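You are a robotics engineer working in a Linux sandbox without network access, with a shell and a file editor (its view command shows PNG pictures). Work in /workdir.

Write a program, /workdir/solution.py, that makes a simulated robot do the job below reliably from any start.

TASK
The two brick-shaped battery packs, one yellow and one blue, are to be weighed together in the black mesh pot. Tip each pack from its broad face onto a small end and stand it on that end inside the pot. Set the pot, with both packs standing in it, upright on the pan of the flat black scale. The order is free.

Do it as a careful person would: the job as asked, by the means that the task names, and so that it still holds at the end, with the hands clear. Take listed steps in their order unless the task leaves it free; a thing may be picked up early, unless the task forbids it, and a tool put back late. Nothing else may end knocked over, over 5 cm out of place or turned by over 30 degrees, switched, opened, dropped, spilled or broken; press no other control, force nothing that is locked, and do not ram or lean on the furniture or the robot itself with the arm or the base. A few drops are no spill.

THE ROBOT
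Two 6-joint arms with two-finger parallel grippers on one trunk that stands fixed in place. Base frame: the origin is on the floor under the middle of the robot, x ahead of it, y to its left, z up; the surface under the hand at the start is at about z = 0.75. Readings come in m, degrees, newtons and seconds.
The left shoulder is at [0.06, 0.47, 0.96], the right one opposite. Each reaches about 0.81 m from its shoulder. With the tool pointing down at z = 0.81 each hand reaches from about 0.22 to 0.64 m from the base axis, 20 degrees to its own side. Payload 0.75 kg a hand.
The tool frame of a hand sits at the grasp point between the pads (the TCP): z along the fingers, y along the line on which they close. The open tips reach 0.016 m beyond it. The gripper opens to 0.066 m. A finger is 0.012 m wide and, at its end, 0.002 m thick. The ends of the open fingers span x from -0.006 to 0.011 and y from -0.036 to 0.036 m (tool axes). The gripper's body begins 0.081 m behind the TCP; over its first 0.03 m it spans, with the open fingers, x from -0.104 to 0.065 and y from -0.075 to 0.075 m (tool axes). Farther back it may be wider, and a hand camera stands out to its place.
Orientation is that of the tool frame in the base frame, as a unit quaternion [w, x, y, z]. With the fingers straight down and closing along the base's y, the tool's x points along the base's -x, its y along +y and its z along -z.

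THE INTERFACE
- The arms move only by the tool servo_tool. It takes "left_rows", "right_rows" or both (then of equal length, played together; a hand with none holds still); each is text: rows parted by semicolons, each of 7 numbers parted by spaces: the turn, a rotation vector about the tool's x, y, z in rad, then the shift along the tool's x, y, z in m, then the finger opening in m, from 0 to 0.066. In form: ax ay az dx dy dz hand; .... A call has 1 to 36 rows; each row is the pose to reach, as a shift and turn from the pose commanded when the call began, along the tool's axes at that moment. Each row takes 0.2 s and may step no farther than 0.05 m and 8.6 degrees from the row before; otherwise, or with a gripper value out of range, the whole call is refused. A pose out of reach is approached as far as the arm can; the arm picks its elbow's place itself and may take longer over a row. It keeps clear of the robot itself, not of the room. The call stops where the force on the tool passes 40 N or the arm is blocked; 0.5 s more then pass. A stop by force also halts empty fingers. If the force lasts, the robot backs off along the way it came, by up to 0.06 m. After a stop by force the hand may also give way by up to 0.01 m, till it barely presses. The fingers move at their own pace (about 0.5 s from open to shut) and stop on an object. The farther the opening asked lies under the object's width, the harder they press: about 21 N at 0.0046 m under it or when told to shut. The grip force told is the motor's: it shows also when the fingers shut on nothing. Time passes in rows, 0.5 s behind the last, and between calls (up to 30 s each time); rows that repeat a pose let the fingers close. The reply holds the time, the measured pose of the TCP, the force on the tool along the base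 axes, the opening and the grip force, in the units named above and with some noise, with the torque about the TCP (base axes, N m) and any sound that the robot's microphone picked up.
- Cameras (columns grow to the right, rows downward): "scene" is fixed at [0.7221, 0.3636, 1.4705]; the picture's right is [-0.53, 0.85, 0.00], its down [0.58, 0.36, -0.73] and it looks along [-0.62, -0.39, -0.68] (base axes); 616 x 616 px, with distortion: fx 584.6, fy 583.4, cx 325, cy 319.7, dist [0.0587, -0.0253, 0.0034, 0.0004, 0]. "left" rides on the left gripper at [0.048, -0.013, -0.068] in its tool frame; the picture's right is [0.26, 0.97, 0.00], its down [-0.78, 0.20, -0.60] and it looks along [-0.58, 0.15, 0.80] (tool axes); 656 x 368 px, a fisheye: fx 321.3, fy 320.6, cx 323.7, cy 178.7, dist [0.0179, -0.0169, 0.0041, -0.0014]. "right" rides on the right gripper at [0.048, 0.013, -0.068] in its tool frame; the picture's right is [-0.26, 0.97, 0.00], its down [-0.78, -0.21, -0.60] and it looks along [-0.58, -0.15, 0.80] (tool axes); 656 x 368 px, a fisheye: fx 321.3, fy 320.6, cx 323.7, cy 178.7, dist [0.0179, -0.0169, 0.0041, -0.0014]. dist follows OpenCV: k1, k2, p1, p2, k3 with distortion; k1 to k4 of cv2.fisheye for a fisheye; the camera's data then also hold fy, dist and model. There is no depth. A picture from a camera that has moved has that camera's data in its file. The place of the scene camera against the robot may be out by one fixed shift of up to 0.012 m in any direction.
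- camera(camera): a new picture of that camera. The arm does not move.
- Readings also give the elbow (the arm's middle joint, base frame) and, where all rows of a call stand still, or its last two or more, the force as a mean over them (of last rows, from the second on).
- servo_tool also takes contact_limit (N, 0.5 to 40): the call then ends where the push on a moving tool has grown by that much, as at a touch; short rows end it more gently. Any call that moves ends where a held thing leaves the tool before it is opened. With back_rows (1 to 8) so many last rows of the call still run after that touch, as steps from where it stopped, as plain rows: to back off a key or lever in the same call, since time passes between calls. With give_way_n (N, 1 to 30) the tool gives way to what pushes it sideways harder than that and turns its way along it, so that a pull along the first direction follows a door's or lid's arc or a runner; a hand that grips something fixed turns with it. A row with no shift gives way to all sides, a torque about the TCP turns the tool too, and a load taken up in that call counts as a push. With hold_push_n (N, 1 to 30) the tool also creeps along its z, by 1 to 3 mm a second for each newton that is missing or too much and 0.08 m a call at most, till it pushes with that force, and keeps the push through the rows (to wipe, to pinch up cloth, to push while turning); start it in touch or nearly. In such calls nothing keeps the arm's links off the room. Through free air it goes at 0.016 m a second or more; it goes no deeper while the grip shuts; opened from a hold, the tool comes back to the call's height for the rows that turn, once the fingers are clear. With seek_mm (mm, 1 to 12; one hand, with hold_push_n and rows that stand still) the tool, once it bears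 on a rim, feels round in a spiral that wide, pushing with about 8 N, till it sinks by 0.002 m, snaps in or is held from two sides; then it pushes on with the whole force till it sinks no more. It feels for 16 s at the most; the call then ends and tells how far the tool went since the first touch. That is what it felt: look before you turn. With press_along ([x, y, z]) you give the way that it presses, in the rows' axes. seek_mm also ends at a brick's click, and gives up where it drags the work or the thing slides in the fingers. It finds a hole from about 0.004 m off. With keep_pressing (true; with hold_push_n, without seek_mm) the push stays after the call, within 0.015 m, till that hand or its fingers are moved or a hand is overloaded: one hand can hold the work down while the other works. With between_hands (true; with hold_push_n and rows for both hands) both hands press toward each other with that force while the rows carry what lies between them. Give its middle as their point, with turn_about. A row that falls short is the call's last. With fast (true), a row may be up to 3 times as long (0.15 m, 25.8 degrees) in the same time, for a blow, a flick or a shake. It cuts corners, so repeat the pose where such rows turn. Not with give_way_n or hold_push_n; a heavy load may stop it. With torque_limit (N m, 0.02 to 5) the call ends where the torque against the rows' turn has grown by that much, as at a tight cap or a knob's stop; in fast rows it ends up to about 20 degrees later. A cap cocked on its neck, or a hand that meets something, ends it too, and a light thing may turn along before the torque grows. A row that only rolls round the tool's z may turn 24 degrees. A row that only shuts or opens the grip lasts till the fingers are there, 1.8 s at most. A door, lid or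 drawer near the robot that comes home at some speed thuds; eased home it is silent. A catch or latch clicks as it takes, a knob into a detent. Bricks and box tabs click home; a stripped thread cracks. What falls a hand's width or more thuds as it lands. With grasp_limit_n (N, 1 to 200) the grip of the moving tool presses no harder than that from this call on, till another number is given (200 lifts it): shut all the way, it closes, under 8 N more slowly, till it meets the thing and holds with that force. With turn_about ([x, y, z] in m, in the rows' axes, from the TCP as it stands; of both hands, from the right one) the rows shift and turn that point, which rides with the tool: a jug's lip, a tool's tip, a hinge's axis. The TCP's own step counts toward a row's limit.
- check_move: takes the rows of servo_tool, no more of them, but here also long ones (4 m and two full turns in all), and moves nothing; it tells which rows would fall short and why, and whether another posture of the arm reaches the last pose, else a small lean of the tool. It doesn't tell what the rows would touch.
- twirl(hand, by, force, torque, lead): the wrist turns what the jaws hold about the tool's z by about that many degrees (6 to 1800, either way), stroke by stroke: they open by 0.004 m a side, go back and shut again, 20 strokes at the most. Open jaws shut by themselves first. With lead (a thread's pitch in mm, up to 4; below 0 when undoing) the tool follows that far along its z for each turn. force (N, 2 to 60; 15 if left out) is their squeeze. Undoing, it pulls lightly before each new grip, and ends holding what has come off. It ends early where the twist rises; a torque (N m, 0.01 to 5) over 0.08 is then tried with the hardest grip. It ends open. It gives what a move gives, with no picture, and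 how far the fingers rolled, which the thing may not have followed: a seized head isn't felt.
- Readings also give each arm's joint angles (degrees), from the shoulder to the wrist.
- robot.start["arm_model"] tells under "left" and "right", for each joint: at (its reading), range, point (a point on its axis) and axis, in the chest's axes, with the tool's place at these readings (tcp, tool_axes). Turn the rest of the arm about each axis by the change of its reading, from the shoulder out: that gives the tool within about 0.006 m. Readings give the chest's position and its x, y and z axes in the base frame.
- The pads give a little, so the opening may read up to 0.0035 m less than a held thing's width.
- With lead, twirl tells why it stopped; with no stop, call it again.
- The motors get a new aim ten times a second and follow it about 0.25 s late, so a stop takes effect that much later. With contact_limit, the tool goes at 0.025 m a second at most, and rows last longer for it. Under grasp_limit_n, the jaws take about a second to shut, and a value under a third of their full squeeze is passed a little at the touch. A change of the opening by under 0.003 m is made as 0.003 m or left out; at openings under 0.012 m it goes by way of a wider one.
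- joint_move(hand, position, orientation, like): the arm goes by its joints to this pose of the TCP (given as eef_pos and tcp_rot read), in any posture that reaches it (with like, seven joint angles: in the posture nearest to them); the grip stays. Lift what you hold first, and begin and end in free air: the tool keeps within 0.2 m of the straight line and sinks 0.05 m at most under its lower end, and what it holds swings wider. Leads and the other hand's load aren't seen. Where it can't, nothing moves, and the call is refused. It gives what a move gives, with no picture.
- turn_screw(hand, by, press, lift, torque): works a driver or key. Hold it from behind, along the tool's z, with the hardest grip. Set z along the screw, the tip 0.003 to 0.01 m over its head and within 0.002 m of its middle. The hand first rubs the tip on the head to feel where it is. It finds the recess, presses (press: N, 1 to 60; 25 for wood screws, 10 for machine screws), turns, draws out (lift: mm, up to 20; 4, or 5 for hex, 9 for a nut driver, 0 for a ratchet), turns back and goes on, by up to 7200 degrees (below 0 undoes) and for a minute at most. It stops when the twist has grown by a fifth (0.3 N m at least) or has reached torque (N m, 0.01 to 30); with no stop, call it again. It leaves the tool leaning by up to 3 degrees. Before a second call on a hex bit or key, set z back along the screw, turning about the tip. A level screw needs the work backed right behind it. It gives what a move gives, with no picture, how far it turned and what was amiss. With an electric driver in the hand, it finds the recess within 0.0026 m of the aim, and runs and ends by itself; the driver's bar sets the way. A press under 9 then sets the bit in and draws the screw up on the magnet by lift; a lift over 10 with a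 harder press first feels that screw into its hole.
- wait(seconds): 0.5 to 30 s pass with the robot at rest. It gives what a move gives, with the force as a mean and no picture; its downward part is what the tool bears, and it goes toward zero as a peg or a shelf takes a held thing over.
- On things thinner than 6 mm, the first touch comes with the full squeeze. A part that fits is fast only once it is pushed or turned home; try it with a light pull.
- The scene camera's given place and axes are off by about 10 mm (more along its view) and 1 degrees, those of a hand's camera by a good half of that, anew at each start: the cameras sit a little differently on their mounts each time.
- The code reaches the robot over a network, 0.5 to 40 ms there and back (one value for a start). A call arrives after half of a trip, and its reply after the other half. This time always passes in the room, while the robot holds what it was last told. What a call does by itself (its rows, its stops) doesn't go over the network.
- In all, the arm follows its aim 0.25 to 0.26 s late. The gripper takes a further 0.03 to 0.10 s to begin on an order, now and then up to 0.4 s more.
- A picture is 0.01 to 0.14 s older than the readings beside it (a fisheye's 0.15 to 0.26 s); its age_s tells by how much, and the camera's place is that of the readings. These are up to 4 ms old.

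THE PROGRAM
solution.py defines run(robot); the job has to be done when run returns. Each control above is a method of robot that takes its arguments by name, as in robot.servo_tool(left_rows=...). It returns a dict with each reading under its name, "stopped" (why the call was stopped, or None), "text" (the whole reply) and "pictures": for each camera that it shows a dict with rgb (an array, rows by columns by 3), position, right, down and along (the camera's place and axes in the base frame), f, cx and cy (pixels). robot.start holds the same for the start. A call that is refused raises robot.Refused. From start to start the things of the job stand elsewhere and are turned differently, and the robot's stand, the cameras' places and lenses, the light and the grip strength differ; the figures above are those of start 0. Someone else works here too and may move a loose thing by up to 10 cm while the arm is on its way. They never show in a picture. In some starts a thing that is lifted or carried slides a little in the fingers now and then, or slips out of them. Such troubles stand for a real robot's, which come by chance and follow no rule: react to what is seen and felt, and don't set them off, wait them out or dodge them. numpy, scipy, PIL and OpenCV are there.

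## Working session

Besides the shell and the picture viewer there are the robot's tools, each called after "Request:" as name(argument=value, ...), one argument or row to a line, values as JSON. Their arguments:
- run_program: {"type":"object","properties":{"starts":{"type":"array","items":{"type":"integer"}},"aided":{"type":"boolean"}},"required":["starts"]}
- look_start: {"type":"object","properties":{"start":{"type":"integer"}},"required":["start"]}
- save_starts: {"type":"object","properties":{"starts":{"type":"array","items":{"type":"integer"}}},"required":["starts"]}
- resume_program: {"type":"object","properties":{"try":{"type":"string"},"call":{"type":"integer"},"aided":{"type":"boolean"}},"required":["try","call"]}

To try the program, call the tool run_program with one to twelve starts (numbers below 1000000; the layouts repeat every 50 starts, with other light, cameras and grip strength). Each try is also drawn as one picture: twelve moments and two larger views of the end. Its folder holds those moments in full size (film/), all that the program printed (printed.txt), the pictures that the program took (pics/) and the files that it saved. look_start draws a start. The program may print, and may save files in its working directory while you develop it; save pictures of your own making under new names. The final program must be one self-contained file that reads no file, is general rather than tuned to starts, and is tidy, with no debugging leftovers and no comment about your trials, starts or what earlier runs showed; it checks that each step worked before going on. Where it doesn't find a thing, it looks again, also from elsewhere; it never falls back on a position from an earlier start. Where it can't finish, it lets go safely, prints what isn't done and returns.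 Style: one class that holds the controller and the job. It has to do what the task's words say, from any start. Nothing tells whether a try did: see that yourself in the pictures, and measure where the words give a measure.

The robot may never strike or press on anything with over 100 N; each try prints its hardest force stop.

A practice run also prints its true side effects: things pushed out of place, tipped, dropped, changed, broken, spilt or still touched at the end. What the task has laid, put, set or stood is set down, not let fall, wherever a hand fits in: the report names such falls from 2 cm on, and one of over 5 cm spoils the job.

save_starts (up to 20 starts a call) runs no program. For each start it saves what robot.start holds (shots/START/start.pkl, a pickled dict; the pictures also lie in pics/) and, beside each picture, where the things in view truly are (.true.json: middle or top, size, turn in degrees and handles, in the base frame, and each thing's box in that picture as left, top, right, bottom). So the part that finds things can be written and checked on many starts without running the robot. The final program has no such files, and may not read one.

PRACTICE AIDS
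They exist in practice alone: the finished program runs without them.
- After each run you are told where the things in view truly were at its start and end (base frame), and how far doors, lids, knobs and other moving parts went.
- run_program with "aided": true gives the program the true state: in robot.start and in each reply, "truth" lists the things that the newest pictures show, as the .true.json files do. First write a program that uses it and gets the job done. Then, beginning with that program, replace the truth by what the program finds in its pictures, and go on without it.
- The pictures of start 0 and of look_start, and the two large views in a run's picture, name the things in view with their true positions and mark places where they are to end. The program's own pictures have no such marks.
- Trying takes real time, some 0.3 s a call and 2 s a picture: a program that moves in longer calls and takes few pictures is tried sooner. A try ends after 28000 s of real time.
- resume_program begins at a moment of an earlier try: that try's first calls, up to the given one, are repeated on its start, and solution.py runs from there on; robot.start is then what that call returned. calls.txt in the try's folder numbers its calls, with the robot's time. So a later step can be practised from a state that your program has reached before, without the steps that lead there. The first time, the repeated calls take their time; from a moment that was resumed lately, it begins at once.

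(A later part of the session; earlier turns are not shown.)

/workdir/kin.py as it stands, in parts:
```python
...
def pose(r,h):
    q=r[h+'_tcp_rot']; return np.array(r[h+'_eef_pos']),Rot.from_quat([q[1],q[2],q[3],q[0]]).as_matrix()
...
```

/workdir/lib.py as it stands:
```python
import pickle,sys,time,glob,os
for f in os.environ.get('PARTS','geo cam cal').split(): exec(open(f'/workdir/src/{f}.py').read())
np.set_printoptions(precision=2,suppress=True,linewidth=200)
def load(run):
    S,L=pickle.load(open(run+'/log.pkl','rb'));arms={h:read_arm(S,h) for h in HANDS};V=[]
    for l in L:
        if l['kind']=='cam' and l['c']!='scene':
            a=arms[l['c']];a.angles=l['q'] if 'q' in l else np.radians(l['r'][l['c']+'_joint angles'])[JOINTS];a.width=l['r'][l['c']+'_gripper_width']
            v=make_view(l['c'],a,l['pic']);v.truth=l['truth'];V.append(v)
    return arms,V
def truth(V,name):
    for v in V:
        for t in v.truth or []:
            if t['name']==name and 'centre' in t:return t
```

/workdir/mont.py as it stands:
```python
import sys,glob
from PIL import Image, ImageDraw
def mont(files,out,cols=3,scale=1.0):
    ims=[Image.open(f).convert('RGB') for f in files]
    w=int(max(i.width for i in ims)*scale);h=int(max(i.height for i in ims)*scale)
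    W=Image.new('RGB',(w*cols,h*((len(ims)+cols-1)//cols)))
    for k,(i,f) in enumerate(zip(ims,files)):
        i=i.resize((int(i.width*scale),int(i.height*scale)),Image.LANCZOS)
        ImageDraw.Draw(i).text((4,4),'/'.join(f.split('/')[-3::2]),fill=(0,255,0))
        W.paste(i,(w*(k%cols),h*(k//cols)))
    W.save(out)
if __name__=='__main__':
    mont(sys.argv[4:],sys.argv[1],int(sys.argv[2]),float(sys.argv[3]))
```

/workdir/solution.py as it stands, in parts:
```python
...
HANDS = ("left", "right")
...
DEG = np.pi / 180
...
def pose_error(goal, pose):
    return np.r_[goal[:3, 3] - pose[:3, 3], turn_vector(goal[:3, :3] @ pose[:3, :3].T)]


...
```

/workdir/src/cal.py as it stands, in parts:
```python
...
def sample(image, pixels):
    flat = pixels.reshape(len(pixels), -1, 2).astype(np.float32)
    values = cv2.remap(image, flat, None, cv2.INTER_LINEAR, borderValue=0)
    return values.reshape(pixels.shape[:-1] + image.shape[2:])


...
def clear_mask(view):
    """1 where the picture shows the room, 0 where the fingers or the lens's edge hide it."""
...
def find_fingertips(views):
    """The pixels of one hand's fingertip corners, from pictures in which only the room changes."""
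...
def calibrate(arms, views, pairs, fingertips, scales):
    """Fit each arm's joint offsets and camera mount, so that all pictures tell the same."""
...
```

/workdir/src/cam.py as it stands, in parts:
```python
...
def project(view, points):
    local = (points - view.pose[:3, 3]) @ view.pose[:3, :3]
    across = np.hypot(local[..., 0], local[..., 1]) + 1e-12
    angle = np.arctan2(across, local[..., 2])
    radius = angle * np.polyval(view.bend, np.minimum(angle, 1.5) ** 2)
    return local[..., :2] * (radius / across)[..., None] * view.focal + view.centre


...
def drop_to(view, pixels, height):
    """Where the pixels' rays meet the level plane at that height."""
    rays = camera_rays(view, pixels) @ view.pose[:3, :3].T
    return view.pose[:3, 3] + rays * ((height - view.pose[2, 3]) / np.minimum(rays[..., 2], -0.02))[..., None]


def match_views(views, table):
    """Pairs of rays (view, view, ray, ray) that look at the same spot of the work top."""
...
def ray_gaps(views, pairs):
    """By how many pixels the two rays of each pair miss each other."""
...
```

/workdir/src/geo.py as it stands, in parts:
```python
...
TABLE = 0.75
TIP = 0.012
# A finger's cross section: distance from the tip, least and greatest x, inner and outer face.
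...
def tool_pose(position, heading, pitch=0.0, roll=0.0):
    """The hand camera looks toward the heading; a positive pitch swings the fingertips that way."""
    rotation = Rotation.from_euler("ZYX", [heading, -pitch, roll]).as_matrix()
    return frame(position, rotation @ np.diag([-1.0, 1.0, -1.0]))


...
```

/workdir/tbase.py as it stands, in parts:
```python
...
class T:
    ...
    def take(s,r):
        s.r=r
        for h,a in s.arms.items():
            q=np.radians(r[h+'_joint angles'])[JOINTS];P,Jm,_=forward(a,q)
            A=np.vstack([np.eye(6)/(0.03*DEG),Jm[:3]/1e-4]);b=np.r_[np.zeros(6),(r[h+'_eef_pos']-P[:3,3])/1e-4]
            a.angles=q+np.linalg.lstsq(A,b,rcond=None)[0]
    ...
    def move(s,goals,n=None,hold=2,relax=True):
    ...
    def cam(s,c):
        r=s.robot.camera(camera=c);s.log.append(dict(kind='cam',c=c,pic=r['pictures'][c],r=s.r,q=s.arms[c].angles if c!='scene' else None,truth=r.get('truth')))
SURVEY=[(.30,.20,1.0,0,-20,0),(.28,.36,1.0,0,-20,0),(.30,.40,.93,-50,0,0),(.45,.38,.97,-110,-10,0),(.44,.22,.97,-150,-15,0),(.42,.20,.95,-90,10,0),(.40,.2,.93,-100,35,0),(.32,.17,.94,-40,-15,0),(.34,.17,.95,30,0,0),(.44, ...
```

```bash
cd /workdir; cat > c4.py <<'E'
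from lib import *
for run in ['runs/006_start3','runs/005_start6']:
    arms,V=pickle.load(open(run+'/cal.pkl','rb'));S,L=pickle.load(open(run+'/log.pkl','rb'))
    for h in HANDS:
        vs=[v for v in V if v.hand==h][:14];s0=vs[0].seat;ages=[l['pic']['age_s'] for l in L if l['kind']=='cam' and l['c']==h]
        for v,ag in zip(vs,ages):
            e=pose_error(v.seat,s0);print(h,e[:3]*1000,e[3:]/DEG,ag,v.angles/DEG, v.opening)
E
python c4.py; cat runs/006_start3/calls.txt | head -20; cat runs/006_start3/solution.py | tail -20
```

```text
left [0. 0. 0.] [0. 0. 0.] 0.253 [41.3  11.54 89.68 13.3  94.52 40.5 ] 0.066
left [ 0.43  0.06 -0.18] [-0.03 -0.02 -0.  ] 0.232 [ 20.33  -7.69 112.87   7.32  93.87  19.4 ] 0.066
left [ 0.8  -0.26  0.11] [-0.03 -0.07 -0.04] 0.247 [ 16.24 -14.54 131.6    0.73  62.73 -34.  ] 0.066
left [ 1.1  -0.57  0.05] [-0.05 -0.01 -0.02] 0.254 [ 17.74   9.49  96.2   -9.78  74.3  -89.8 ] 0.066
left [ 1.19 -1.54  0.21] [-0.08 -0.   -0.07] 0.234 [  39.36   16.6    86.59  -14.48   71.99 -107.  ] 0.066
left [ 0.96 -0.4  -0.11] [-0.07 -0.07 -0.07] 0.251 [ 33.03  17.17  90.     9.51  68.21 -60.2 ] 0.066
left [ 0.9  -0.38 -0.38] [-0.06 -0.05  0.01] 0.262 [ 23.41  14.51 104.75  40.89  59.92 -97.5 ] 0.066
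left [ 0.87 -0.04  0.06] [-0.07 -0.04 -0.03] 0.258 [48.01 20.6  86.42  2.4  88.12  7.4 ] 0.066
left [-0.16 -0.39  0.08] [ 0.04 -0.01 -0.03] 0.243 [46.87 13.26 94.82  0.09 72.33 76.6 ] 0.066
left [-0.05 -1.34 -0.21] [ 0.04 -0.03  0.01] 0.261 [ 32.52  17.99  84.85  12.4   67.54 128.9 ] 0.066
left [-0.41 -0.42  0.67] [ 0.04 -0.02 -0.05] 0.258 [ 56.31  11.3  104.99 -33.1   66.19 100.6 ] 0.066
left [ 0.22 -0.1  -0.07] [-0.03 -0.05  0.04] 0.24 [ 31.29  -4.32 111.59   5.79  81.71  30.  ] 0.066
right [0. 0. 0.] [0. 0. 0.] 0.165 [41.48 10.76 90.22 13.29 94.44 40.4 ] 0.066
right [ 0.23 -0.12 -0.01] [-0.04  0.05 -0.09] 0.177 [ 20.72  -8.   112.94   7.21  93.72  19.8 ] 0.066
right [-0.29  0.63 -0.22] [-0.03  0.06 -0.03] 0.183 [ 16.05 -14.9  131.51   0.87  62.81 -34.5 ] 0.066
right [-0.85  0.48 -0.4 ] [ 0.01  0.12 -0.09] 0.166 [ 17.62   9.58  96.02  -9.79  74.62 -89.8 ] 0.066
right [-1.12  0.32 -0.52] [-0.07  0.08 -0.06] 0.169 [  39.33   16.13   87.21  -14.68   71.79 -106.7 ] 0.066
right [-0.79  0.56  0.  ] [-0.05  0.15 -0.08] 0.164 [ 33.01  16.6   90.11   9.1   68.11 -59.9 ] 0.066
right [-1.09  0.53 -0.16] [-0.02  0.11 -0.11] 0.175 [ 23.65  13.73 105.14  40.7   59.42 -97.2 ] 0.066
right [-0.14  0.39 -0.11] [-0.05  0.05 -0.06] 0.171 [48.15 20.61 86.15  2.12 88.33  7.6 ] 0.066
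right [-0.16 -0.21 -0.5 ] [-0.08  0.03 -0.1 ] 0.179 [46.9  12.8  94.61  0.   72.41 76.7 ] 0.066
right [-0.71 -0.61 -0.62] [-0.15  0.07 -0.11] 0.174 [ 32.66  17.94  84.76  12.58  67.22 129.  ] 0.066
right [-0.62 -0.17 -0.51] [-0.06  0.02 -0.07] 0.171 [ 56.25  10.69 105.43 -33.11  65.63 100.7 ] 0.066
right [ 0.01  0.24 -0.15] [-0.01 -0.01 -0.06] 0.186 [ 31.59  -4.72 111.58   5.89  81.81  30.4 ] 0.066
left [0. 0. 0.] [0. 0. 0.] 0.175 [51.2 17.4 77.5  0.1 85.  51.3] 0.066
left [0.76 0.17 0.05] [ 0.   -0.06 -0.01] 0.2 [ 47.3  23.8  71.1  18.3 101.6  48.5] 0.066
left [0.22 0.26 0.05] [ 0.02 -0.06 -0.04] 0.201 [ 45.   18.8  81.2   6.7 105.1  15.6] 0.066
left [0.3  0.29 0.18] [0.04 0.   0.04] 0.192 [ 38.3   2.9 101.3  -3.8  96.3 -11.3] 0.066
left [-0.05 -0.12  0.01] [ 0.04 -0.15  0.01] 0.193 [ 35.4  -5.3 122.4   0.1  64.  -14.8] 0.066
left [ 0.28  0.44 -0.05] [ 0.04 -0.07 -0.  ] 0.184 [ 38.8  12.  104.7  -5.1  92.4 -10.1] 0.066
left [0.08 0.21 0.06] [ 0.05 -0.11  0.01] 0.175 [48.5 24.1 86.1 -0.6 99.5 -1.4] 0.066
left [-0.19  0.21 -0.13] [ 0.07 -0.08  0.  ] 0.177 [52.7 24.1 79.8  0.  78.3  2.8] 0.066
left [-0.45  0.56 -0.27] [ 0.07 -0.1  -0.02] 0.201 [57.1 19.7 88.6 -2.9 53.6  8.2] 0.066
left [-0.84 -0.07 -0.01] [ 0.09 -0.12 -0.09] 0.202 [ 58.4  14.7 109.6 -18.5  18.6  24.2] 0.066
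left [-0.47  0.1  -0.02] [ 0.04 -0.05 -0.09] 0.173 [ 58.9  13.6 115.8 -62.4   8.1  68.2] 0.066
left [0.07 0.22 0.38] [ 0.06  0.04 -0.05] 0.185 [ 55.9  43.8  43.6   0.9 104.    6. ] 0.066
left [0.2  0.05 0.11] [-0.03 -0.03  0.02] 0.186 [ 55.8  43.9  43.6   1.2 103.9  45.5] 0.066
left [ 0.34  0.68 -0.08] [-0.02 -0.1  -0.  ] 0.188 [ 55.8  44.   43.3   1.3 104.3  85.8] 0.066
right [0. 0. 0.] [0. 0. 0.] 0.227 [51.3 17.4 77.4  0.  85.  51.1] 0.066
right [0.02 0.3  0.21] [ 0.05 -0.   -0.  ] 0.252 [ 47.3  23.8  71.1  18.2 101.5  48.5] 0.066
right [-0.01 -0.24  0.05] [-0.03 -0.01  0.02] 0.253 [ 45.1  18.8  81.2   6.6 105.   15.4] 0.066
right [ 0.44 -0.1   0.16] [-0.1  -0.05 -0.02] 0.254 [ 38.3   2.7 101.5  -3.9  96.1 -11.4] 0.066
right [0.24 0.22 0.46] [-0.07  0.03 -0.07] 0.245 [ 35.5  -5.6 122.7   0.   63.5 -14.6] 0.066
right [0.27 0.07 0.34] [-0.09 -0.02 -0.08] 0.247 [ 38.9  11.9 104.7  -5.3  92.1  -9.8] 0.066
right [ 0.63 -0.13 -0.01] [-0.02 -0.1  -0.05] 0.238 [48.7 24.1 86.1 -0.8 99.2 -1.1] 0.066
right [ 0.06 -0.05 -0.12] [-0.09 -0.13 -0.  ] 0.239 [52.8 24.2 80.2  0.  78.1  2.7] 0.066
right [0.27 0.61 0.44] [-0.04 -0.08 -0.07] 0.253 [57.2 19.8 88.5 -3.2 53.5  8.5] 0.066
right [-0.2   0.36 -0.09] [-0.05 -0.06  0.03] 0.234 [ 58.3  14.7 109.7 -18.3  18.4  23.5] 0.066
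right [-0.3  -0.37 -0.07] [-0.02 -0.1  -0.04] 0.259 [ 59.   13.8 115.6 -61.4   8.4  67.3] 0.066
right [0.06 0.12 0.53] [-0.07 -0.06 -0.04] 0.247 [ 55.9  43.8  43.7   0.9 103.9   5.9] 0.066
right [-0.1  -0.01 -0.  ] [-0.04  0.01 -0.02] 0.249 [ 55.9  44.1  43.5   0.9 103.9  45.8] 0.066
right [-0.11  0.33 -0.01] [-0.01  0.04 -0.08] 0.24 [ 55.9  44.1  43.5   1.  104.   85.8] 0.066
1 2.1 s servo_tool
2 2.1 s camera
3 2.2 s camera
4 4.7 s servo_tool
5 4.7 s camera
6 4.7 s camera
7 8.3 s servo_tool
8 8.3 s camera
9 8.3 s camera
10 12.2 s servo_tool
11 12.2 s camera
12 12.3 s camera
13 15.2 s servo_tool
14 15.2 s camera
15 15.2 s camera
16 19.4 s servo_tool
17 19.4 s camera
18 19.4 s camera
19 21.8 s servo_tool
20 21.8 s camera
            if r['stopped'] or 'short' in r['text']:print('!!',r['stopped'],[l for l in r['text'].split('\n') if 'short' in l])
        for h,g in goals.items():
            a=s.arms[h];e=pose_error(g,forward(a,a.angles+a.offsets)[0])
            print(h,r['time_s'],'err',e[:3]*1000,'dq',(G[h][0]-Q0[h])/DEG,'res',(G[h][0]-a.angles)/DEG,'F',r[h+'_contact_force'])
            s.log.append(dict(kind='move',h=h,q0=Q0[h],goal=G[h][0],lead=G[h][1],q=a.angles,r=r))
    def cam(s,c):
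        r=s.robot.camera(camera=c);s.log.append(dict(kind='cam',c=c,pic=r['pictures'][c],r=s.r,q=s.arms[c].angles if c!='scene' else None,truth=r.get('truth')))
SURVEY=[(.30,.20,1.0,0,-20,0),(.28,.36,1.0,0,-20,0),(.30,.40,.93,-50,0,0),(.45,.38,.97,-110,-10,0),(.44,.22,.97,-150,-15,0),(.42,.20,.95,-90,10,0),(.40,.2,.93,-100,35,0),(.32,.17,.94,-40,-15,0),(.34,.17,.95,30,0,0),(.44,.18,.97,100,-15,0),(.36,.2,.94,30,30,0),(.30,.3,.98,0,-10,0)]
def run(robot):
    t=T(robot)
    for x,y,z,hd,p,r in SURVEY:
        t.move({h:tool_pose([x,y*sg,z],hd*sg*DEG,p*DEG,r*sg*DEG) for h,sg in(('left',1),('right',-1))})
        t.cam('left');t.cam('right')
    t.cam('scene')
    p=np.array([.36,-.14,.9]);t.move({'right':tool_pose(p,-.8,-.3)})
    for d in[(0,0,0),(0,0,-30),(0,0,-3),(0,0,3),(2,0,0),(0,2,0),(-2,0,0),(0,-1,0),(0,0,40),(0,0,0),(0,0,-10)]:
        p=p+np.array(d)/1000;t.move({'right':tool_pose(p,-.8,-.3)})
    for k in range(3):
        t.take(robot.wait(seconds=2));print(t.r['right_eef_pos'],t.r['right_contact_force'],t.r['left_eef_pos'])
    pickle.dump((dict(robot.start),t.log),open('log.pkl','wb'))
```

```bash
cd /workdir; cat > body.py <<'E'
def run(robot):
    t=T(robot)
    for x,y,z,hd,p,r in SURVEY:
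        t.move({h:tool_pose([x,y*sg,z],hd*sg*DEG,p*DEG,r*sg*DEG) for h,sg in(('left',1),('right',-1))})
        t.cam('left');t.cam('right')
        t.take(robot.wait(seconds=1.0))
        t.cam('left');t.cam('right')
    pickle.dump((dict(robot.start),t.log),open('log.pkl','wb'))
E
cat src/geo.py tbase.py body.py | sed "s/^            print(h,r\['time_s'\].*$//" > solution.py
```

```text
(no output)
```

Request:
run_program(
  starts=[3,8],
  aided=true,
)

```text
start 3: the program ran to its end; ended at 62 s after 72 calls; force stops 0; side effects: none; picture: runs/008_start3/film.png
truly, at the start (base frame, m): yellow battery pack middle [0.479, -0.293, 0.76], turned -115.0 degrees; pen pot top [0.412, 0.107, 0.754], turned 176.0 degrees; blue battery pack middle [0.305, 0.344, 0.76], turned -66.0 degrees; pen pot middle [0.412, 0.107, 0.799], turned 176.0 degrees; parts scale pan top [0.418, -0.12, 0.768], turned -90.0 degrees; parts scale middle [0.4, -0.12, 0.759], turned -90.0 degrees; parts scale tare button middle [0.314, -0.175, 0.769], slid to -0.0 (shut 0.0, open 0.002); orange propeller middle [0.573, -0.023, 0.753], turned 13.0 degrees; orange propeller middle [0.555, 0.025, 0.753], turned -62.0 degrees; usb stick middle [0.643, -0.005, 0.754], turned -75.0 degrees; brushless motor middle [0.581, 0.074, 0.762], turned -170.0 degrees; brushless motor middle [0.548, 0.168, 0.762], turned -70.0 degrees; brushless motor middle [0.562, 0.119, 0.762], turned -25.0 degrees; throttle dial middle [0.732, -0.226, 0.787], turned to 0.0 degrees (shut 0.0, open 180.0); brushless motor middle [0.599, 0.166, 0.762], turned 60.0 degrees; alcohol spray trigger middle [0.804, -0.015, 0.93], turned to -0.0 degrees (shut 0.0, open 20.0)
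truly, at the end (base frame, m): yellow battery pack middle [0.479, -0.293, 0.76], turned -115.0 degrees; blue battery pack middle [0.305, 0.344, 0.76], turned -66.0 degrees; pen pot middle [0.412, 0.107, 0.799], turned 176.0 degrees; parts scale pan top [0.418, -0.12, 0.768], turned -90.0 degrees; parts scale tare button middle [0.314, -0.175, 0.769], slid to -0.0 (shut 0.0, open 0.002); parts scale middle [0.4, -0.12, 0.759], turned -90.0 degrees; brushless motor middle [0.548, 0.168, 0.762], turned -70.0 degrees; brushless motor middle [0.562, 0.119, 0.762], turned -25.0 degrees; brushless motor middle [0.599, 0.166, 0.762], turned 60.0 degrees; keypad point key middle [0.624, 0.42, 0.755], slid to -0.0 (shut 0.0, open 0.001); keypad enter key middle [0.634, 0.401, 0.756], slid to -0.0 (shut 0.0, open 0.001); keypad zero key middle [0.623, 0.447, 0.755], slid to -0.0 (shut 0.0, open 0.001); wireless mouse middle [0.664, 0.357, 0.765], turned -87.0 degrees; keypad three key middle [0.642, 0.42, 0.756], slid to -0.0 (shut 0.0, open 0.001); vented cover middle [0.419, 0.671, 0.796], turned -90.0 degrees; keypad two key middle [0.641, 0.439, 0.756], slid to -0.0 (shut 0.0, open 0.001)
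truly, parts that move: parts scale tare button slides from 0 (shut) to 2 (open) mm: -0 at the start, -0 to -0 on the way, -0 at the end; throttle dial turns from 0 (shut) to 180 (open) degrees: 0 at the start, 0 to 0 on the way, 0 at the end; alcohol spray trigger turns from 0 (shut) to 20 (open) degrees: -0 at the start, -0 to -0 on the way, -0 at the end; keypad point key slides from 0 (shut) to 1 (open) mm: -0 at the start, -0 to -0 on the way, -0 at the end; keypad zero key slides from 0 (shut) to 1 (open) mm: -0 at the start, -0 to -0 on the way, -0 at the end; keypad enter key slides from 0 (shut) to 1 (open) mm: -0 at the start, -0 to -0 on the way, -0 at the end; right arrow key slides from 0 (shut) to 1 (open) mm: -0 at the start, -0 to -0 on the way, -0 at the end; keypad three key slides from 0 (shut) to 1 (open) mm: -0 at the start, -0 to -0 on the way, -0 at the end

start 8: the program ran to its end; ended at 62 s after 72 calls; force stops 0; side effects: none; picture: runs/008_start8/film.png
truly, at the start (base frame, m): yellow battery pack middle [0.31, -0.41, 0.76], turned 137.0 degrees; pen pot top [0.289, 0.145, 0.754], turned -179.0 degrees; blue battery pack middle [0.447, 0.354, 0.76], turned 65.0 degrees; pen pot middle [0.289, 0.145, 0.799], turned -179.0 degrees; parts scale pan top [0.368, -0.12, 0.768], turned -90.0 degrees; parts scale middle [0.35, -0.12, 0.759], turned -90.0 degrees; parts scale tare button middle [0.264, -0.175, 0.769], slid to -0.0 (shut 0.0, open 0.002); orange propeller middle [0.523, -0.023, 0.753], turned 13.0 degrees; brushless motor middle [0.499, 0.168, 0.762], turned -70.0 degrees; brushless motor middle [0.512, 0.119, 0.762], turned -25.0 degrees; orange propeller middle [0.505, 0.025, 0.753], turned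 -62.0 degrees; brushless motor middle [0.549, 0.166, 0.762], turned 60.0 degrees; brushless motor middle [0.531, 0.074, 0.762], turned -170.0 degrees; usb stick middle [0.593, -0.005, 0.754], turned -75.0 degrees; throttle dial middle [0.682, -0.226, 0.787], turned to 0.0 degrees (shut 0.0, open 180.0); alcohol spray trigger middle [0.754, -0.015, 0.93], turned to -0.0 degrees (shut 0.0, open 20.0)
truly, at the end (base frame, m): yellow battery pack middle [0.31, -0.41, 0.76], turned 137.0 degrees; pen pot top [0.289, 0.145, 0.754], turned -179.0 degrees; blue battery pack middle [0.447, 0.354, 0.76], turned 65.0 degrees; pen pot middle [0.289, 0.145, 0.799], turned -179.0 degrees; parts scale pan top [0.368, -0.12, 0.768], turned -90.0 degrees; parts scale tare button middle [0.264, -0.175, 0.769], slid to -0.0 (shut 0.0, open 0.002); parts scale middle [0.35, -0.12, 0.759], turned -90.0 degrees; brushless motor middle [0.499, 0.168, 0.762], turned -70.0 degrees; brushless motor middle [0.512, 0.119, 0.762], turned -25.0 degrees; brushless motor middle [0.549, 0.166, 0.762], turned 60.0 degrees; keypad point key middle [0.574, 0.419, 0.755], slid to -0.0 (shut 0.0, open 0.001); keypad enter key middle [0.584, 0.401, 0.756], slid to -0.0 (shut 0.0, open 0.001); wireless mouse middle [0.614, 0.357, 0.765], turned -87.0 degrees; keypad zero key middle [0.573, 0.447, 0.755], slid to -0.0 (shut 0.0, open 0.001); keypad three key middle [0.592, 0.42, 0.756], slid to -0.0 (shut 0.0, open 0.001); keypad two key middle [0.591, 0.439, 0.756], slid to -0.0 (shut 0.0, open 0.001)
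truly, parts that move: parts scale tare button slides from 0 (shut) to 2 (open) mm: -0 at the start, -0 to -0 on the way, -0 at the end; throttle dial turns from 0 (shut) to 180 (open) degrees: 0 at the start, 0 to 0 on the way, 0 at the end; alcohol spray trigger turns from 0 (shut) to 20 (open) degrees: -0 at the start, -0 to -0 on the way, -0 at the end; keypad enter key slides from 0 (shut) to 1 (open) mm: -0 at the start, -0 to -0 on the way, -0 at the end; keypad point key slides from 0 (shut) to 1 (open) mm: -0 at the start, -0 to -0 on the way, -0 at the end; keypad zero key slides from 0 (shut) to 1 (open) mm: -0 at the start, -0 to -0 on the way, -0 at the end; right arrow key slides from 0 (shut) to 1 (open) mm: -0 at the start, -0 to -0 on the way, -0 at the end; keypad three key slides from 0 (shut) to 1 (open) mm: -0 at the start, -0 to -0 on the way, -0 at the end
```

```bash
cd /workdir; cat > c5.py <<'E'
from lib import *
for run in sys.argv[1:]:
    arms,V=load(run)
    for k in range(0,len(V),4):
        for j in(0,1):
            a,b=V[k+j],V[k+2+j];g=[cv2.cvtColor(v.rgb,cv2.COLOR_RGB2GRAY) for v in(a,b)];p=cv2.goodFeaturesToTrack(g[0],80,.05,8,mask=clear_mask(a).astype('u1'));p2=cv2.calcOpticalFlowPyrLK(g[0],g[1],p,None)[0]
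            X=drop_to(a,p[:,0],.76);ok=np.linalg.norm(X-a.pose[:3,3],axis=1)<.5
            if j==0 and run[-1]=='3':print(a.hand,(b.angles-a.angles)/DEG,'flow',np.median(p2-p,axis=0)[0],'pred',np.median((project(b,X)-p[:,0])[ok],axis=0),'fingers',)
    for o in(0,2):
        arms,V=load(run);V=[v for k,v in enumerate(V) if k%4 in(o,o+1)];pairs=match_views(V,.75)
        n=calibrate(arms,V,pairs,{},(20,8,3,1.5));m0={h:arms[h].scaled[6:9]*6 for h in HANDS};g0=np.median(abs(ray_gaps(V,pairs)))
        F={h:find_fingertips([v for v in V if v.hand==h]) for h in HANDS}
        n2=calibrate(arms,V,pairs,{h:F[h][0] for h in HANDS},(2,1,1))
        print(run,o,len(pairs[0]),n,n2,g0,np.median(abs(ray_gaps(V,pairs))))
        for h in HANDS:print(h,arms[h].offsets/DEG,arms[h].scaled[6:9]*6,'moved',arms[h].scaled[6:9]*6-m0[h])
        P=np.array([v.pose for v in V]);A,B=P[pairs[0]],P[pairs[1]];a=np.einsum('nij,nj->ni',A[:,:3,:3],pairs[2]);b=np.einsum('nij,nj->ni',B[:,:3,:3],pairs[3]);g=abs(ray_gaps(V,pairs))
        n=np.cross(a,b);s=(np.cross(B[:,:3,3]-A[:,:3,3],b)*n).sum(1)/(n*n).sum(1);X=A[:,:3,3]+a*s[:,None];ok=(g<1)&(np.linalg.norm(n,axis=1)>.25)
        c=truth(V,'parts scale')['centre'];m=ok&(abs(X[:,0]-c[0])<.1)&(abs(X[:,1]-c[1])<.075);print('scale z',m.sum(),np.percentile(X[m,2],[25,50,75])*1000)
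    pickle.dump((arms,V),open(run+'/cal.pkl','wb'))
E
python c5.py runs/008_start3 runs/008_start8
```

```text
left [-0.   -0.01 -0.    0.    0.    0.  ] flow [-0.33 -1.  ] pred [ 0.06 -0.21] fingers
left [ 0.01 -0.   -0.02  0.01 -0.01 -0.  ] flow [0.98 0.64] pred [ 0.21 -0.14] fingers
left [0. 0. 0. 0. 0. 0.] flow [-0.67 -0.5 ] pred [-0.08 -0.25] fingers
left [ 0.01  0.01 -0.07  0.06  0.01  0.  ] flow [-0.33 -0.35] pred [-0.41 -0.25] fingers
left [ 0.01  0.05 -0.09  0.    0.03 -0.  ] flow [0.94 0.06] pred [-0.37 -0.09] fingers
left [ 0.   -0.02  0.02  0.    0.02 -0.  ] flow [-0.06  0.11] pred [0.09 0.02] fingers
left [-0.01 -0.02 -0.01  0.   -0.    0.1 ] flow [-0.17 -0.24] pred [-0.24 -0.33] fingers
left [-0.01 -0.01 -0.03 -0.   -0.01 -0.  ] flow [-0.07 -0.39] pred [ 0.04 -0.43] fingers
left [ 0.   -0.02  0.01  0.    0.01  0.  ] flow [-0.18  0.27] pred [-0.08 -0.05] fingers
left [0. 0. 0. 0. 0. 0.] flow [ 1.41 -0.68] pred [ 0.02 -0.1 ] fingers
left [ 0.   -0.05  0.08 -0.   -0.04 -0.  ] flow [-0.1   0.04] pred [-0.12  0.02] fingers
left [-0.01 -0.01  0.01 -0.01 -0.08  0.  ] flow [-0.1  -1.61] pred [ 0.08 -0.33] fingers
runs/008_start3 0 1705 1467 1421 0.5058072896801054 0.5737895122950561
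left [ 0.22  0.09  1.11 -1.7   0.98  3.67] [  6.47   0.53 -17.15] moved [ 0.87  0.26 -3.6 ]
right [-0.2   0.02  0.73  0.45  1.03  2.94] [-7.1   2.36 -6.81] moved [-0.75 -0.78 -5.68]
scale z 83 [768.15 770.41 772.26]
runs/008_start3 2 1682 1450 1456 0.2546721190892157 0.4114283369074542
left [ 0.53 -0.09  0.62 -2.03  1.1   3.51] [  6.58   0.31 -16.91] moved [ 0.7  -0.47 -3.69]
right [-0.29 -0.16  0.51  0.21  1.15  2.74] [-6.97  2.54 -6.88] moved [-0.73 -1.01 -3.81]
scale z 97 [770.09 771.43 772.68]
runs/008_start8 0 2042 1640 1589 0.5490958071489089 0.6402633610093547
left [-1.02  1.16 -0.02  0.73  0.68  0.04] [-3.66  3.38  8.57] moved [-0.42 -0.03 -4.4 ]
right [ 1.18  0.16 -0.88 -2.96  2.23  0.8 ] [ -3.28  -1.36 -10.4 ] moved [-2.29 -1.81 -6.97]
scale z 85 [772.81 774.91 778.16]
runs/008_start8 2 2195 1893 1886 0.2532551633710227 0.36764260683574124
left [-0.95  0.85  0.04  0.63  0.66  0.06] [-3.63  3.07  8.6 ] moved [-0.61 -0.25 -3.17]
right [ 1.24 -0.44 -0.23 -2.69  1.81  0.32] [ -3.18  -1.17 -10.19] moved [-0.03 -0.39 -3.67]
scale z 178 [775.02 776.22 777.15]
```

```bash
cd /workdir; sed -i 's/^TIP = 0.012/TIP = 0.016/' src/geo.py; sed -i 's/for o in(0,2)/for o in(2,)/; s/if j==0 and run\[-1\]==.3.:/if 0:/' c5.py; python c5.py runs/008_start3 runs/008_start8; python c3.py runs/008_start3 > o1.txt & python c3.py runs/008_start8; wait; cat o1.txt
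```

```text
runs/008_start3 2 1682 1450 1457 0.2546721190892157 0.289014622283684
left [ 0.69  0.04  0.2  -2.29  0.94  3.26] [  6.96  -0.16 -12.92] moved [ 1.08 -0.95  0.3 ]
right [-0.39 -0.25  0.52  0.12  0.88  2.56] [-6.69  2.78 -2.83] moved [-0.45 -0.77  0.24]
scale z 101 [767.24 768.07 768.9 ]
runs/008_start8 2 2195 1893 1892 0.2532551633710227 0.2659233397136055
left [-0.82  0.02  0.3   0.59  0.48 -0.18] [-3.36  2.71 12.68] moved [-0.34 -0.61  0.91]
right [ 0.99 -0.35 -0.41 -2.87  1.5   0.17] [-2.91 -0.95 -6.26] moved [ 0.23 -0.16  0.26]
scale z 186 [770.61 771.72 772.59]
runs/008_start8 1951
  none   cost 810 z 772.3 [] []
  focal  cost 795 z 772.6 [-0.17 -0.88 -0.56  0.19] [ 0.16 -1.23 -0.63 -0.22]
  comp   cost 790 z 770.0 [-0.   -0.01 -0.06  0.06  0.07 -0.85] [ 0.   -0.03 -0.15  0.07  0.15 -0.06]
  gsign  cost 804 z 771.5 [ 0.    0.04  0.05  0.01  0.   -0.25] [-0.   -0.08 -0.08  0.03  0.    0.  ]
  dir    cost 796 z 770.5 [-0.01  0.01  0.01  0.   -0.    0.01] [-0.01 -0.03 -0.01 -0.    0.01  0.01]
  gain   cost 781 z 769.8 [-0.11 -0.    0.2  -0.04  0.06  0.08] [-0.13 -0.25  0.23 -0.03  0.02 -0.01]
  link   cost 789 z 767.8 [-0.    3.14  0.16 -0.03 -0.34 -0.64] [ 0.   -3.14  1.83  1.44  1.3   0.22]
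  base   cost 802 z 768.7 [ 1.05  2.15  1.56 -0.1  -0.22  0.14] [-1.05 -2.15 -1.56 -0.23  0.22  0.08]
  tool   cost 779 z 772.9 [ 0.23  0.57 -0.64] [-0.36 -0.03 -0.8 ]
runs/008_start3 1528
  none   cost 680 z 769.1 [] []
  focal  cost 652 z 769.0 [ 0.07 -1.16 -2.03  0.08] [-0.01 -1.26  0.72 -0.19]
  comp   cost 662 z 768.4 [ 0.   -0.04 -0.03  0.08 -0.06  0.11] [ 0.   -0.01  0.01  0.05  0.19  0.67]
  gsign  cost 673 z 769.0 [-0.    0.02  0.04  0.03 -0.01  0.03] [ 0.   -0.08  0.13  0.    0.02  0.22]
  dir    cost 665 z 769.0 [ 0.02 -0.   -0.02 -0.01 -0.02 -0.04] [ 0.   -0.02 -0.    0.01  0.    0.  ]
  gain   cost 653 z 768.9 [ 0.3   0.2   0.52 -0.01  0.22  0.06] [ 0.04 -0.35 -0.27 -0.08 -0.28 -0.03]
  link   cost 650 z 772.7 [ 0.   -1.8   5.09  2.48  2.59  1.35] [-0.    1.8  -3.3  -1.43 -1.41 -1.9 ]
  base   cost 679 z 770.7 [-0.71  0.13 -1.    0.17  0.12 -0.15] [ 0.72 -0.13  1.    0.04 -0.12 -0.  ]
  tool   cost 621 z 769.4 [-0.9   0.8  -0.63] [ 0.34  0.63 -0.66]
```

```bash
cd /workdir; cat > p1.py <<'E'
from lib import *
rows=[]
for run in sys.argv[1:]:
    arms,V=pickle.load(open(run+'/cal.pkl','rb'))
    for v in V:v.clear=clear_mask(v)
    c=truth(V,'pen pot')['centre']
    g=np.stack(np.meshgrid(np.arange(-.055,.055,.0005),np.arange(-.055,.055,.0005),indexing='ij'),-1)+c[:2]
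    for z in(.848,.754):
        P=np.concatenate([g,g[...,:1]*0+z],-1)
        sc=sorted(V,key=lambda v:np.linalg.norm(v.pose[:3,3]-c)-sample(v.clear,project(v,P)).mean())[:7];row=[]
        for v in sc:
            o=sample(v.rgb,project(v,P));o=np.uint8((o/255)**.6*255);cv2.circle(o,(110,110),80,(255,0,0),1) if v is sc[6] else 0;row.append(o)
        rows.append(np.hstack(row))
cv2.imwrite('m.png',np.vstack(rows)[...,::-1])
E
python p1.py runs/008_start3 runs/008_start8 runs/005_start0
```

```text
(no output)
```

View /workdir/m.png

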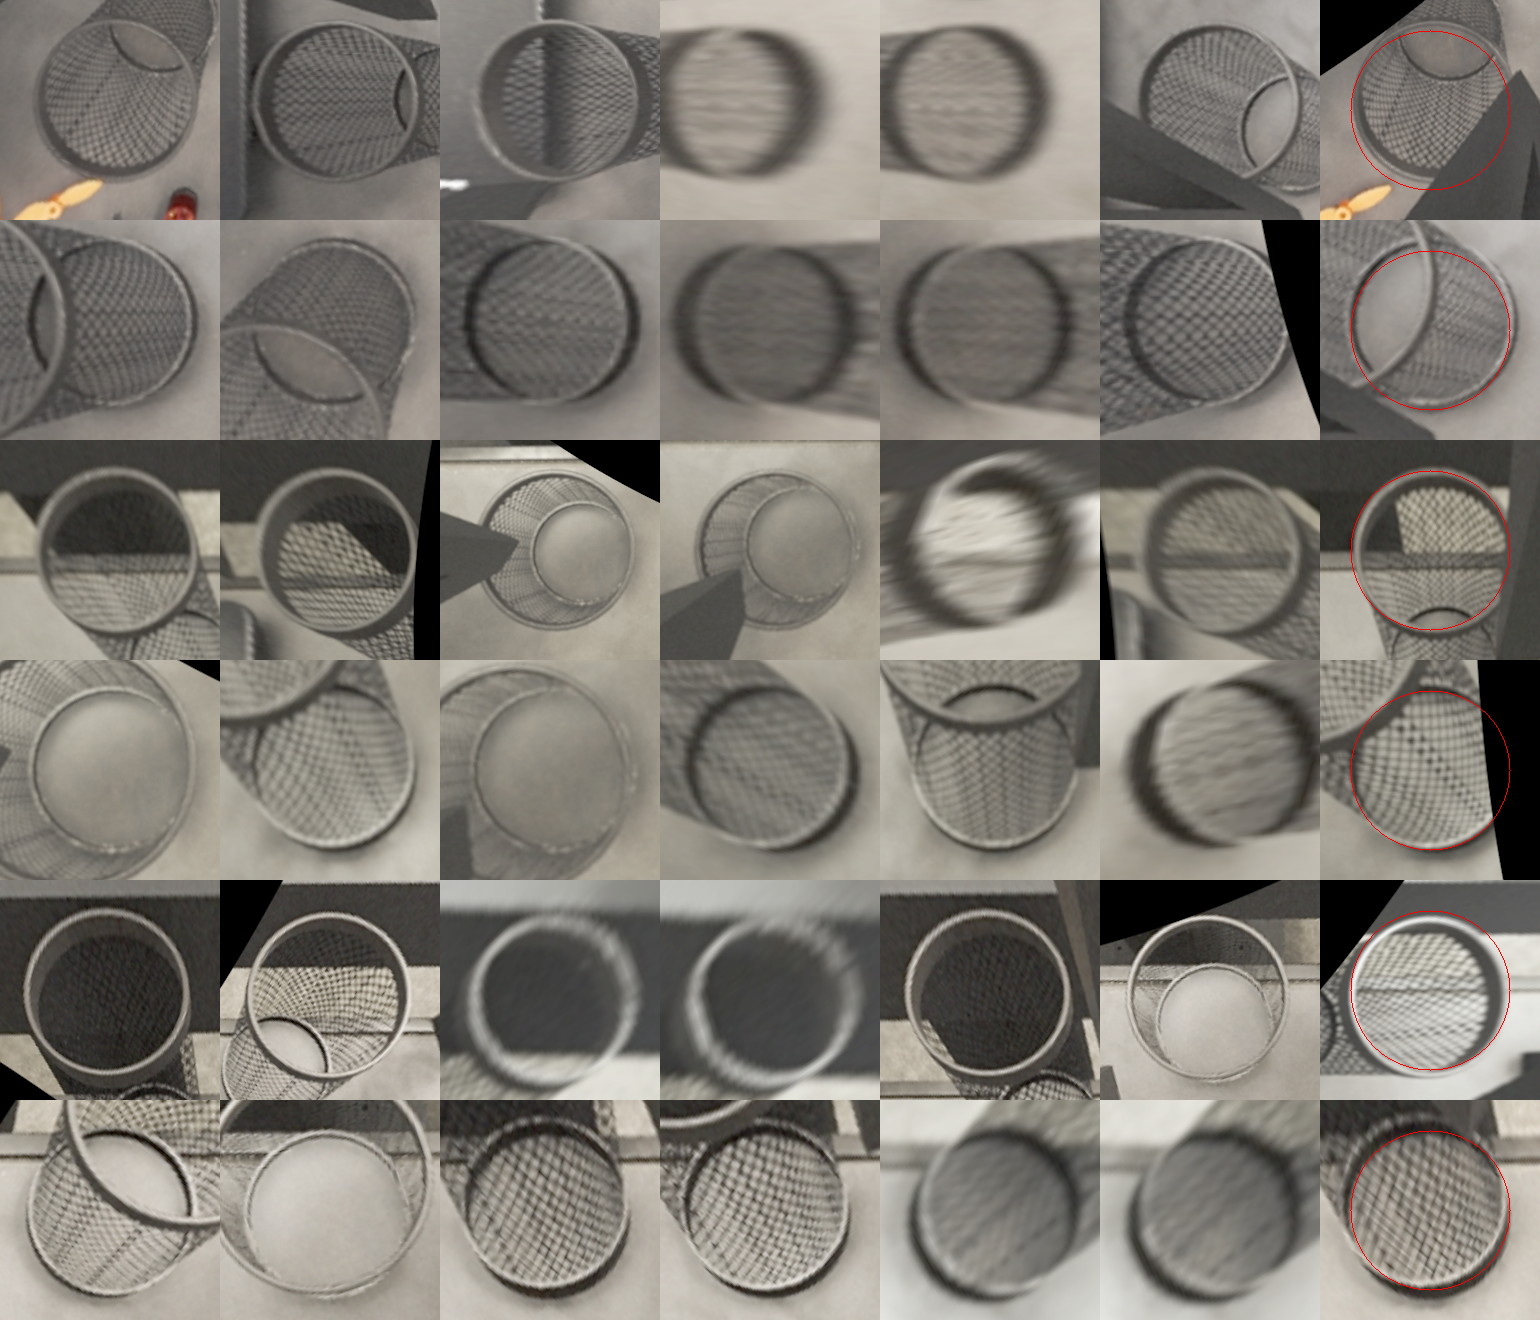

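```bash
cd /workdir; ls shots/0 shots/0/*; python - <<'E'
import json,glob,cv2,numpy as np
T=json.load(open(glob.glob('shots/0/**/*left*.true.json',recursive=True)[0]));print(str(T)[:600])
E
```

```text
shots/0/start.pkl

shots/0:
pics
start.pkl

shots/0/pics:
000_left.json
000_left.png
000_left.true.json
000_right.json
000_right.png
000_right.true.json
000_scene.json
000_scene.png
000_scene.true.json
{'time_s': 0.0, 'things': [{'name': 'yellow battery pack', 'centre': [0.285, -0.329, 0.76], 'size': [0.07, 0.026, 0.02], 'yaw': -138.0, 'tilt': 0, 'foot_top_z': [0.75, 0.77], 'box': [-5, -99, 64, -12]}, {'name': 'pen pot', 'top': [0.244, 0.093, 0.754], 'size': [0.055, 0.055], 'yaw': -154.0}, {'name': 'blue battery pack', 'centre': [0.277, 0.327, 0.76], 'size': [0.07, 0.026, 0.02], 'yaw': -90.0, 'tilt': 0, 'foot_top_z': [0.75, 0.77], 'box': [459, 30, 522, 80]}, {'name': 'pen pot', 'centre': [0.244, 0.093, 0.799], 'size': [0.08, 0.08, 0.098], 'yaw': -154.0, 'tilt': 0, 'foot_top_z': [0.75, 0.848]
```

```bash
cd /workdir; cat > p2.py <<'E'
import json,glob,cv2,numpy as np
def tint(rgb,colour):
    c=cv2.GaussianBlur(rgb.astype(np.float32),(0,0),.7)
    med=np.median(c[::8,::8].reshape(-1,3)+1,axis=0);c=c*med.mean()/med
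    r,g,b=c.transpose(2,0,1)
    v=np.minimum(np.minimum(r,g)-b,1.0*g-.62*r-.38*b+.0*b+1e3*0+ (g-b)*0+0)  if 0 else (np.minimum(np.minimum(r,g)-b,2*(g-b)-1.1*(r-b)) if colour=='yellow' else np.minimum(b-r,3*(b-g)))
    return v/(c.max(2)+40)
for colour in('yellow','blue'):
    cr=[]
    for s in range(30):
        for cam in('left','right'):
            T=json.load(open(f'shots/{s}/pics/000_{cam}.true.json'));im=cv2.imread(f'shots/{s}/pics/000_{cam}.png')[...,::-1]
            for t in T['things']:
                if t['name']==colour+' battery pack' and 'box' in t:
                    x0,y0,x1,y1=t['box'];cx,cy=(x0+x1)/2,(y0+y1)/2
                    if not(10<cy<340 and 30<cx<620):continue
                    o=cv2.getRectSubPix(np.ascontiguousarray(im),(90,90),(cx,cy));m=cv2.getRectSubPix(tint(im,colour),(90,90),(cx,cy))
                    m=np.uint8(np.clip(m*400,0,255))[...,None].repeat(3,2);m[(m[...,0]>40)&(m[...,0]<60)]=(255,0,0);cr.append(np.vstack([o,m]))
    cr=cr[:24]+[cr[0]*0]*(24-len(cr[:24]));cv2.imwrite(f'm_{colour}.png',cv2.resize(np.vstack([np.hstack(cr[:12]),np.hstack(cr[12:])]),None,fx=1.5,fy=1.5)[...,::-1])
E
python p2.py; python mont.py m.png 1 1 m_yellow.png m_blue.png
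```

```text
(no output)
```

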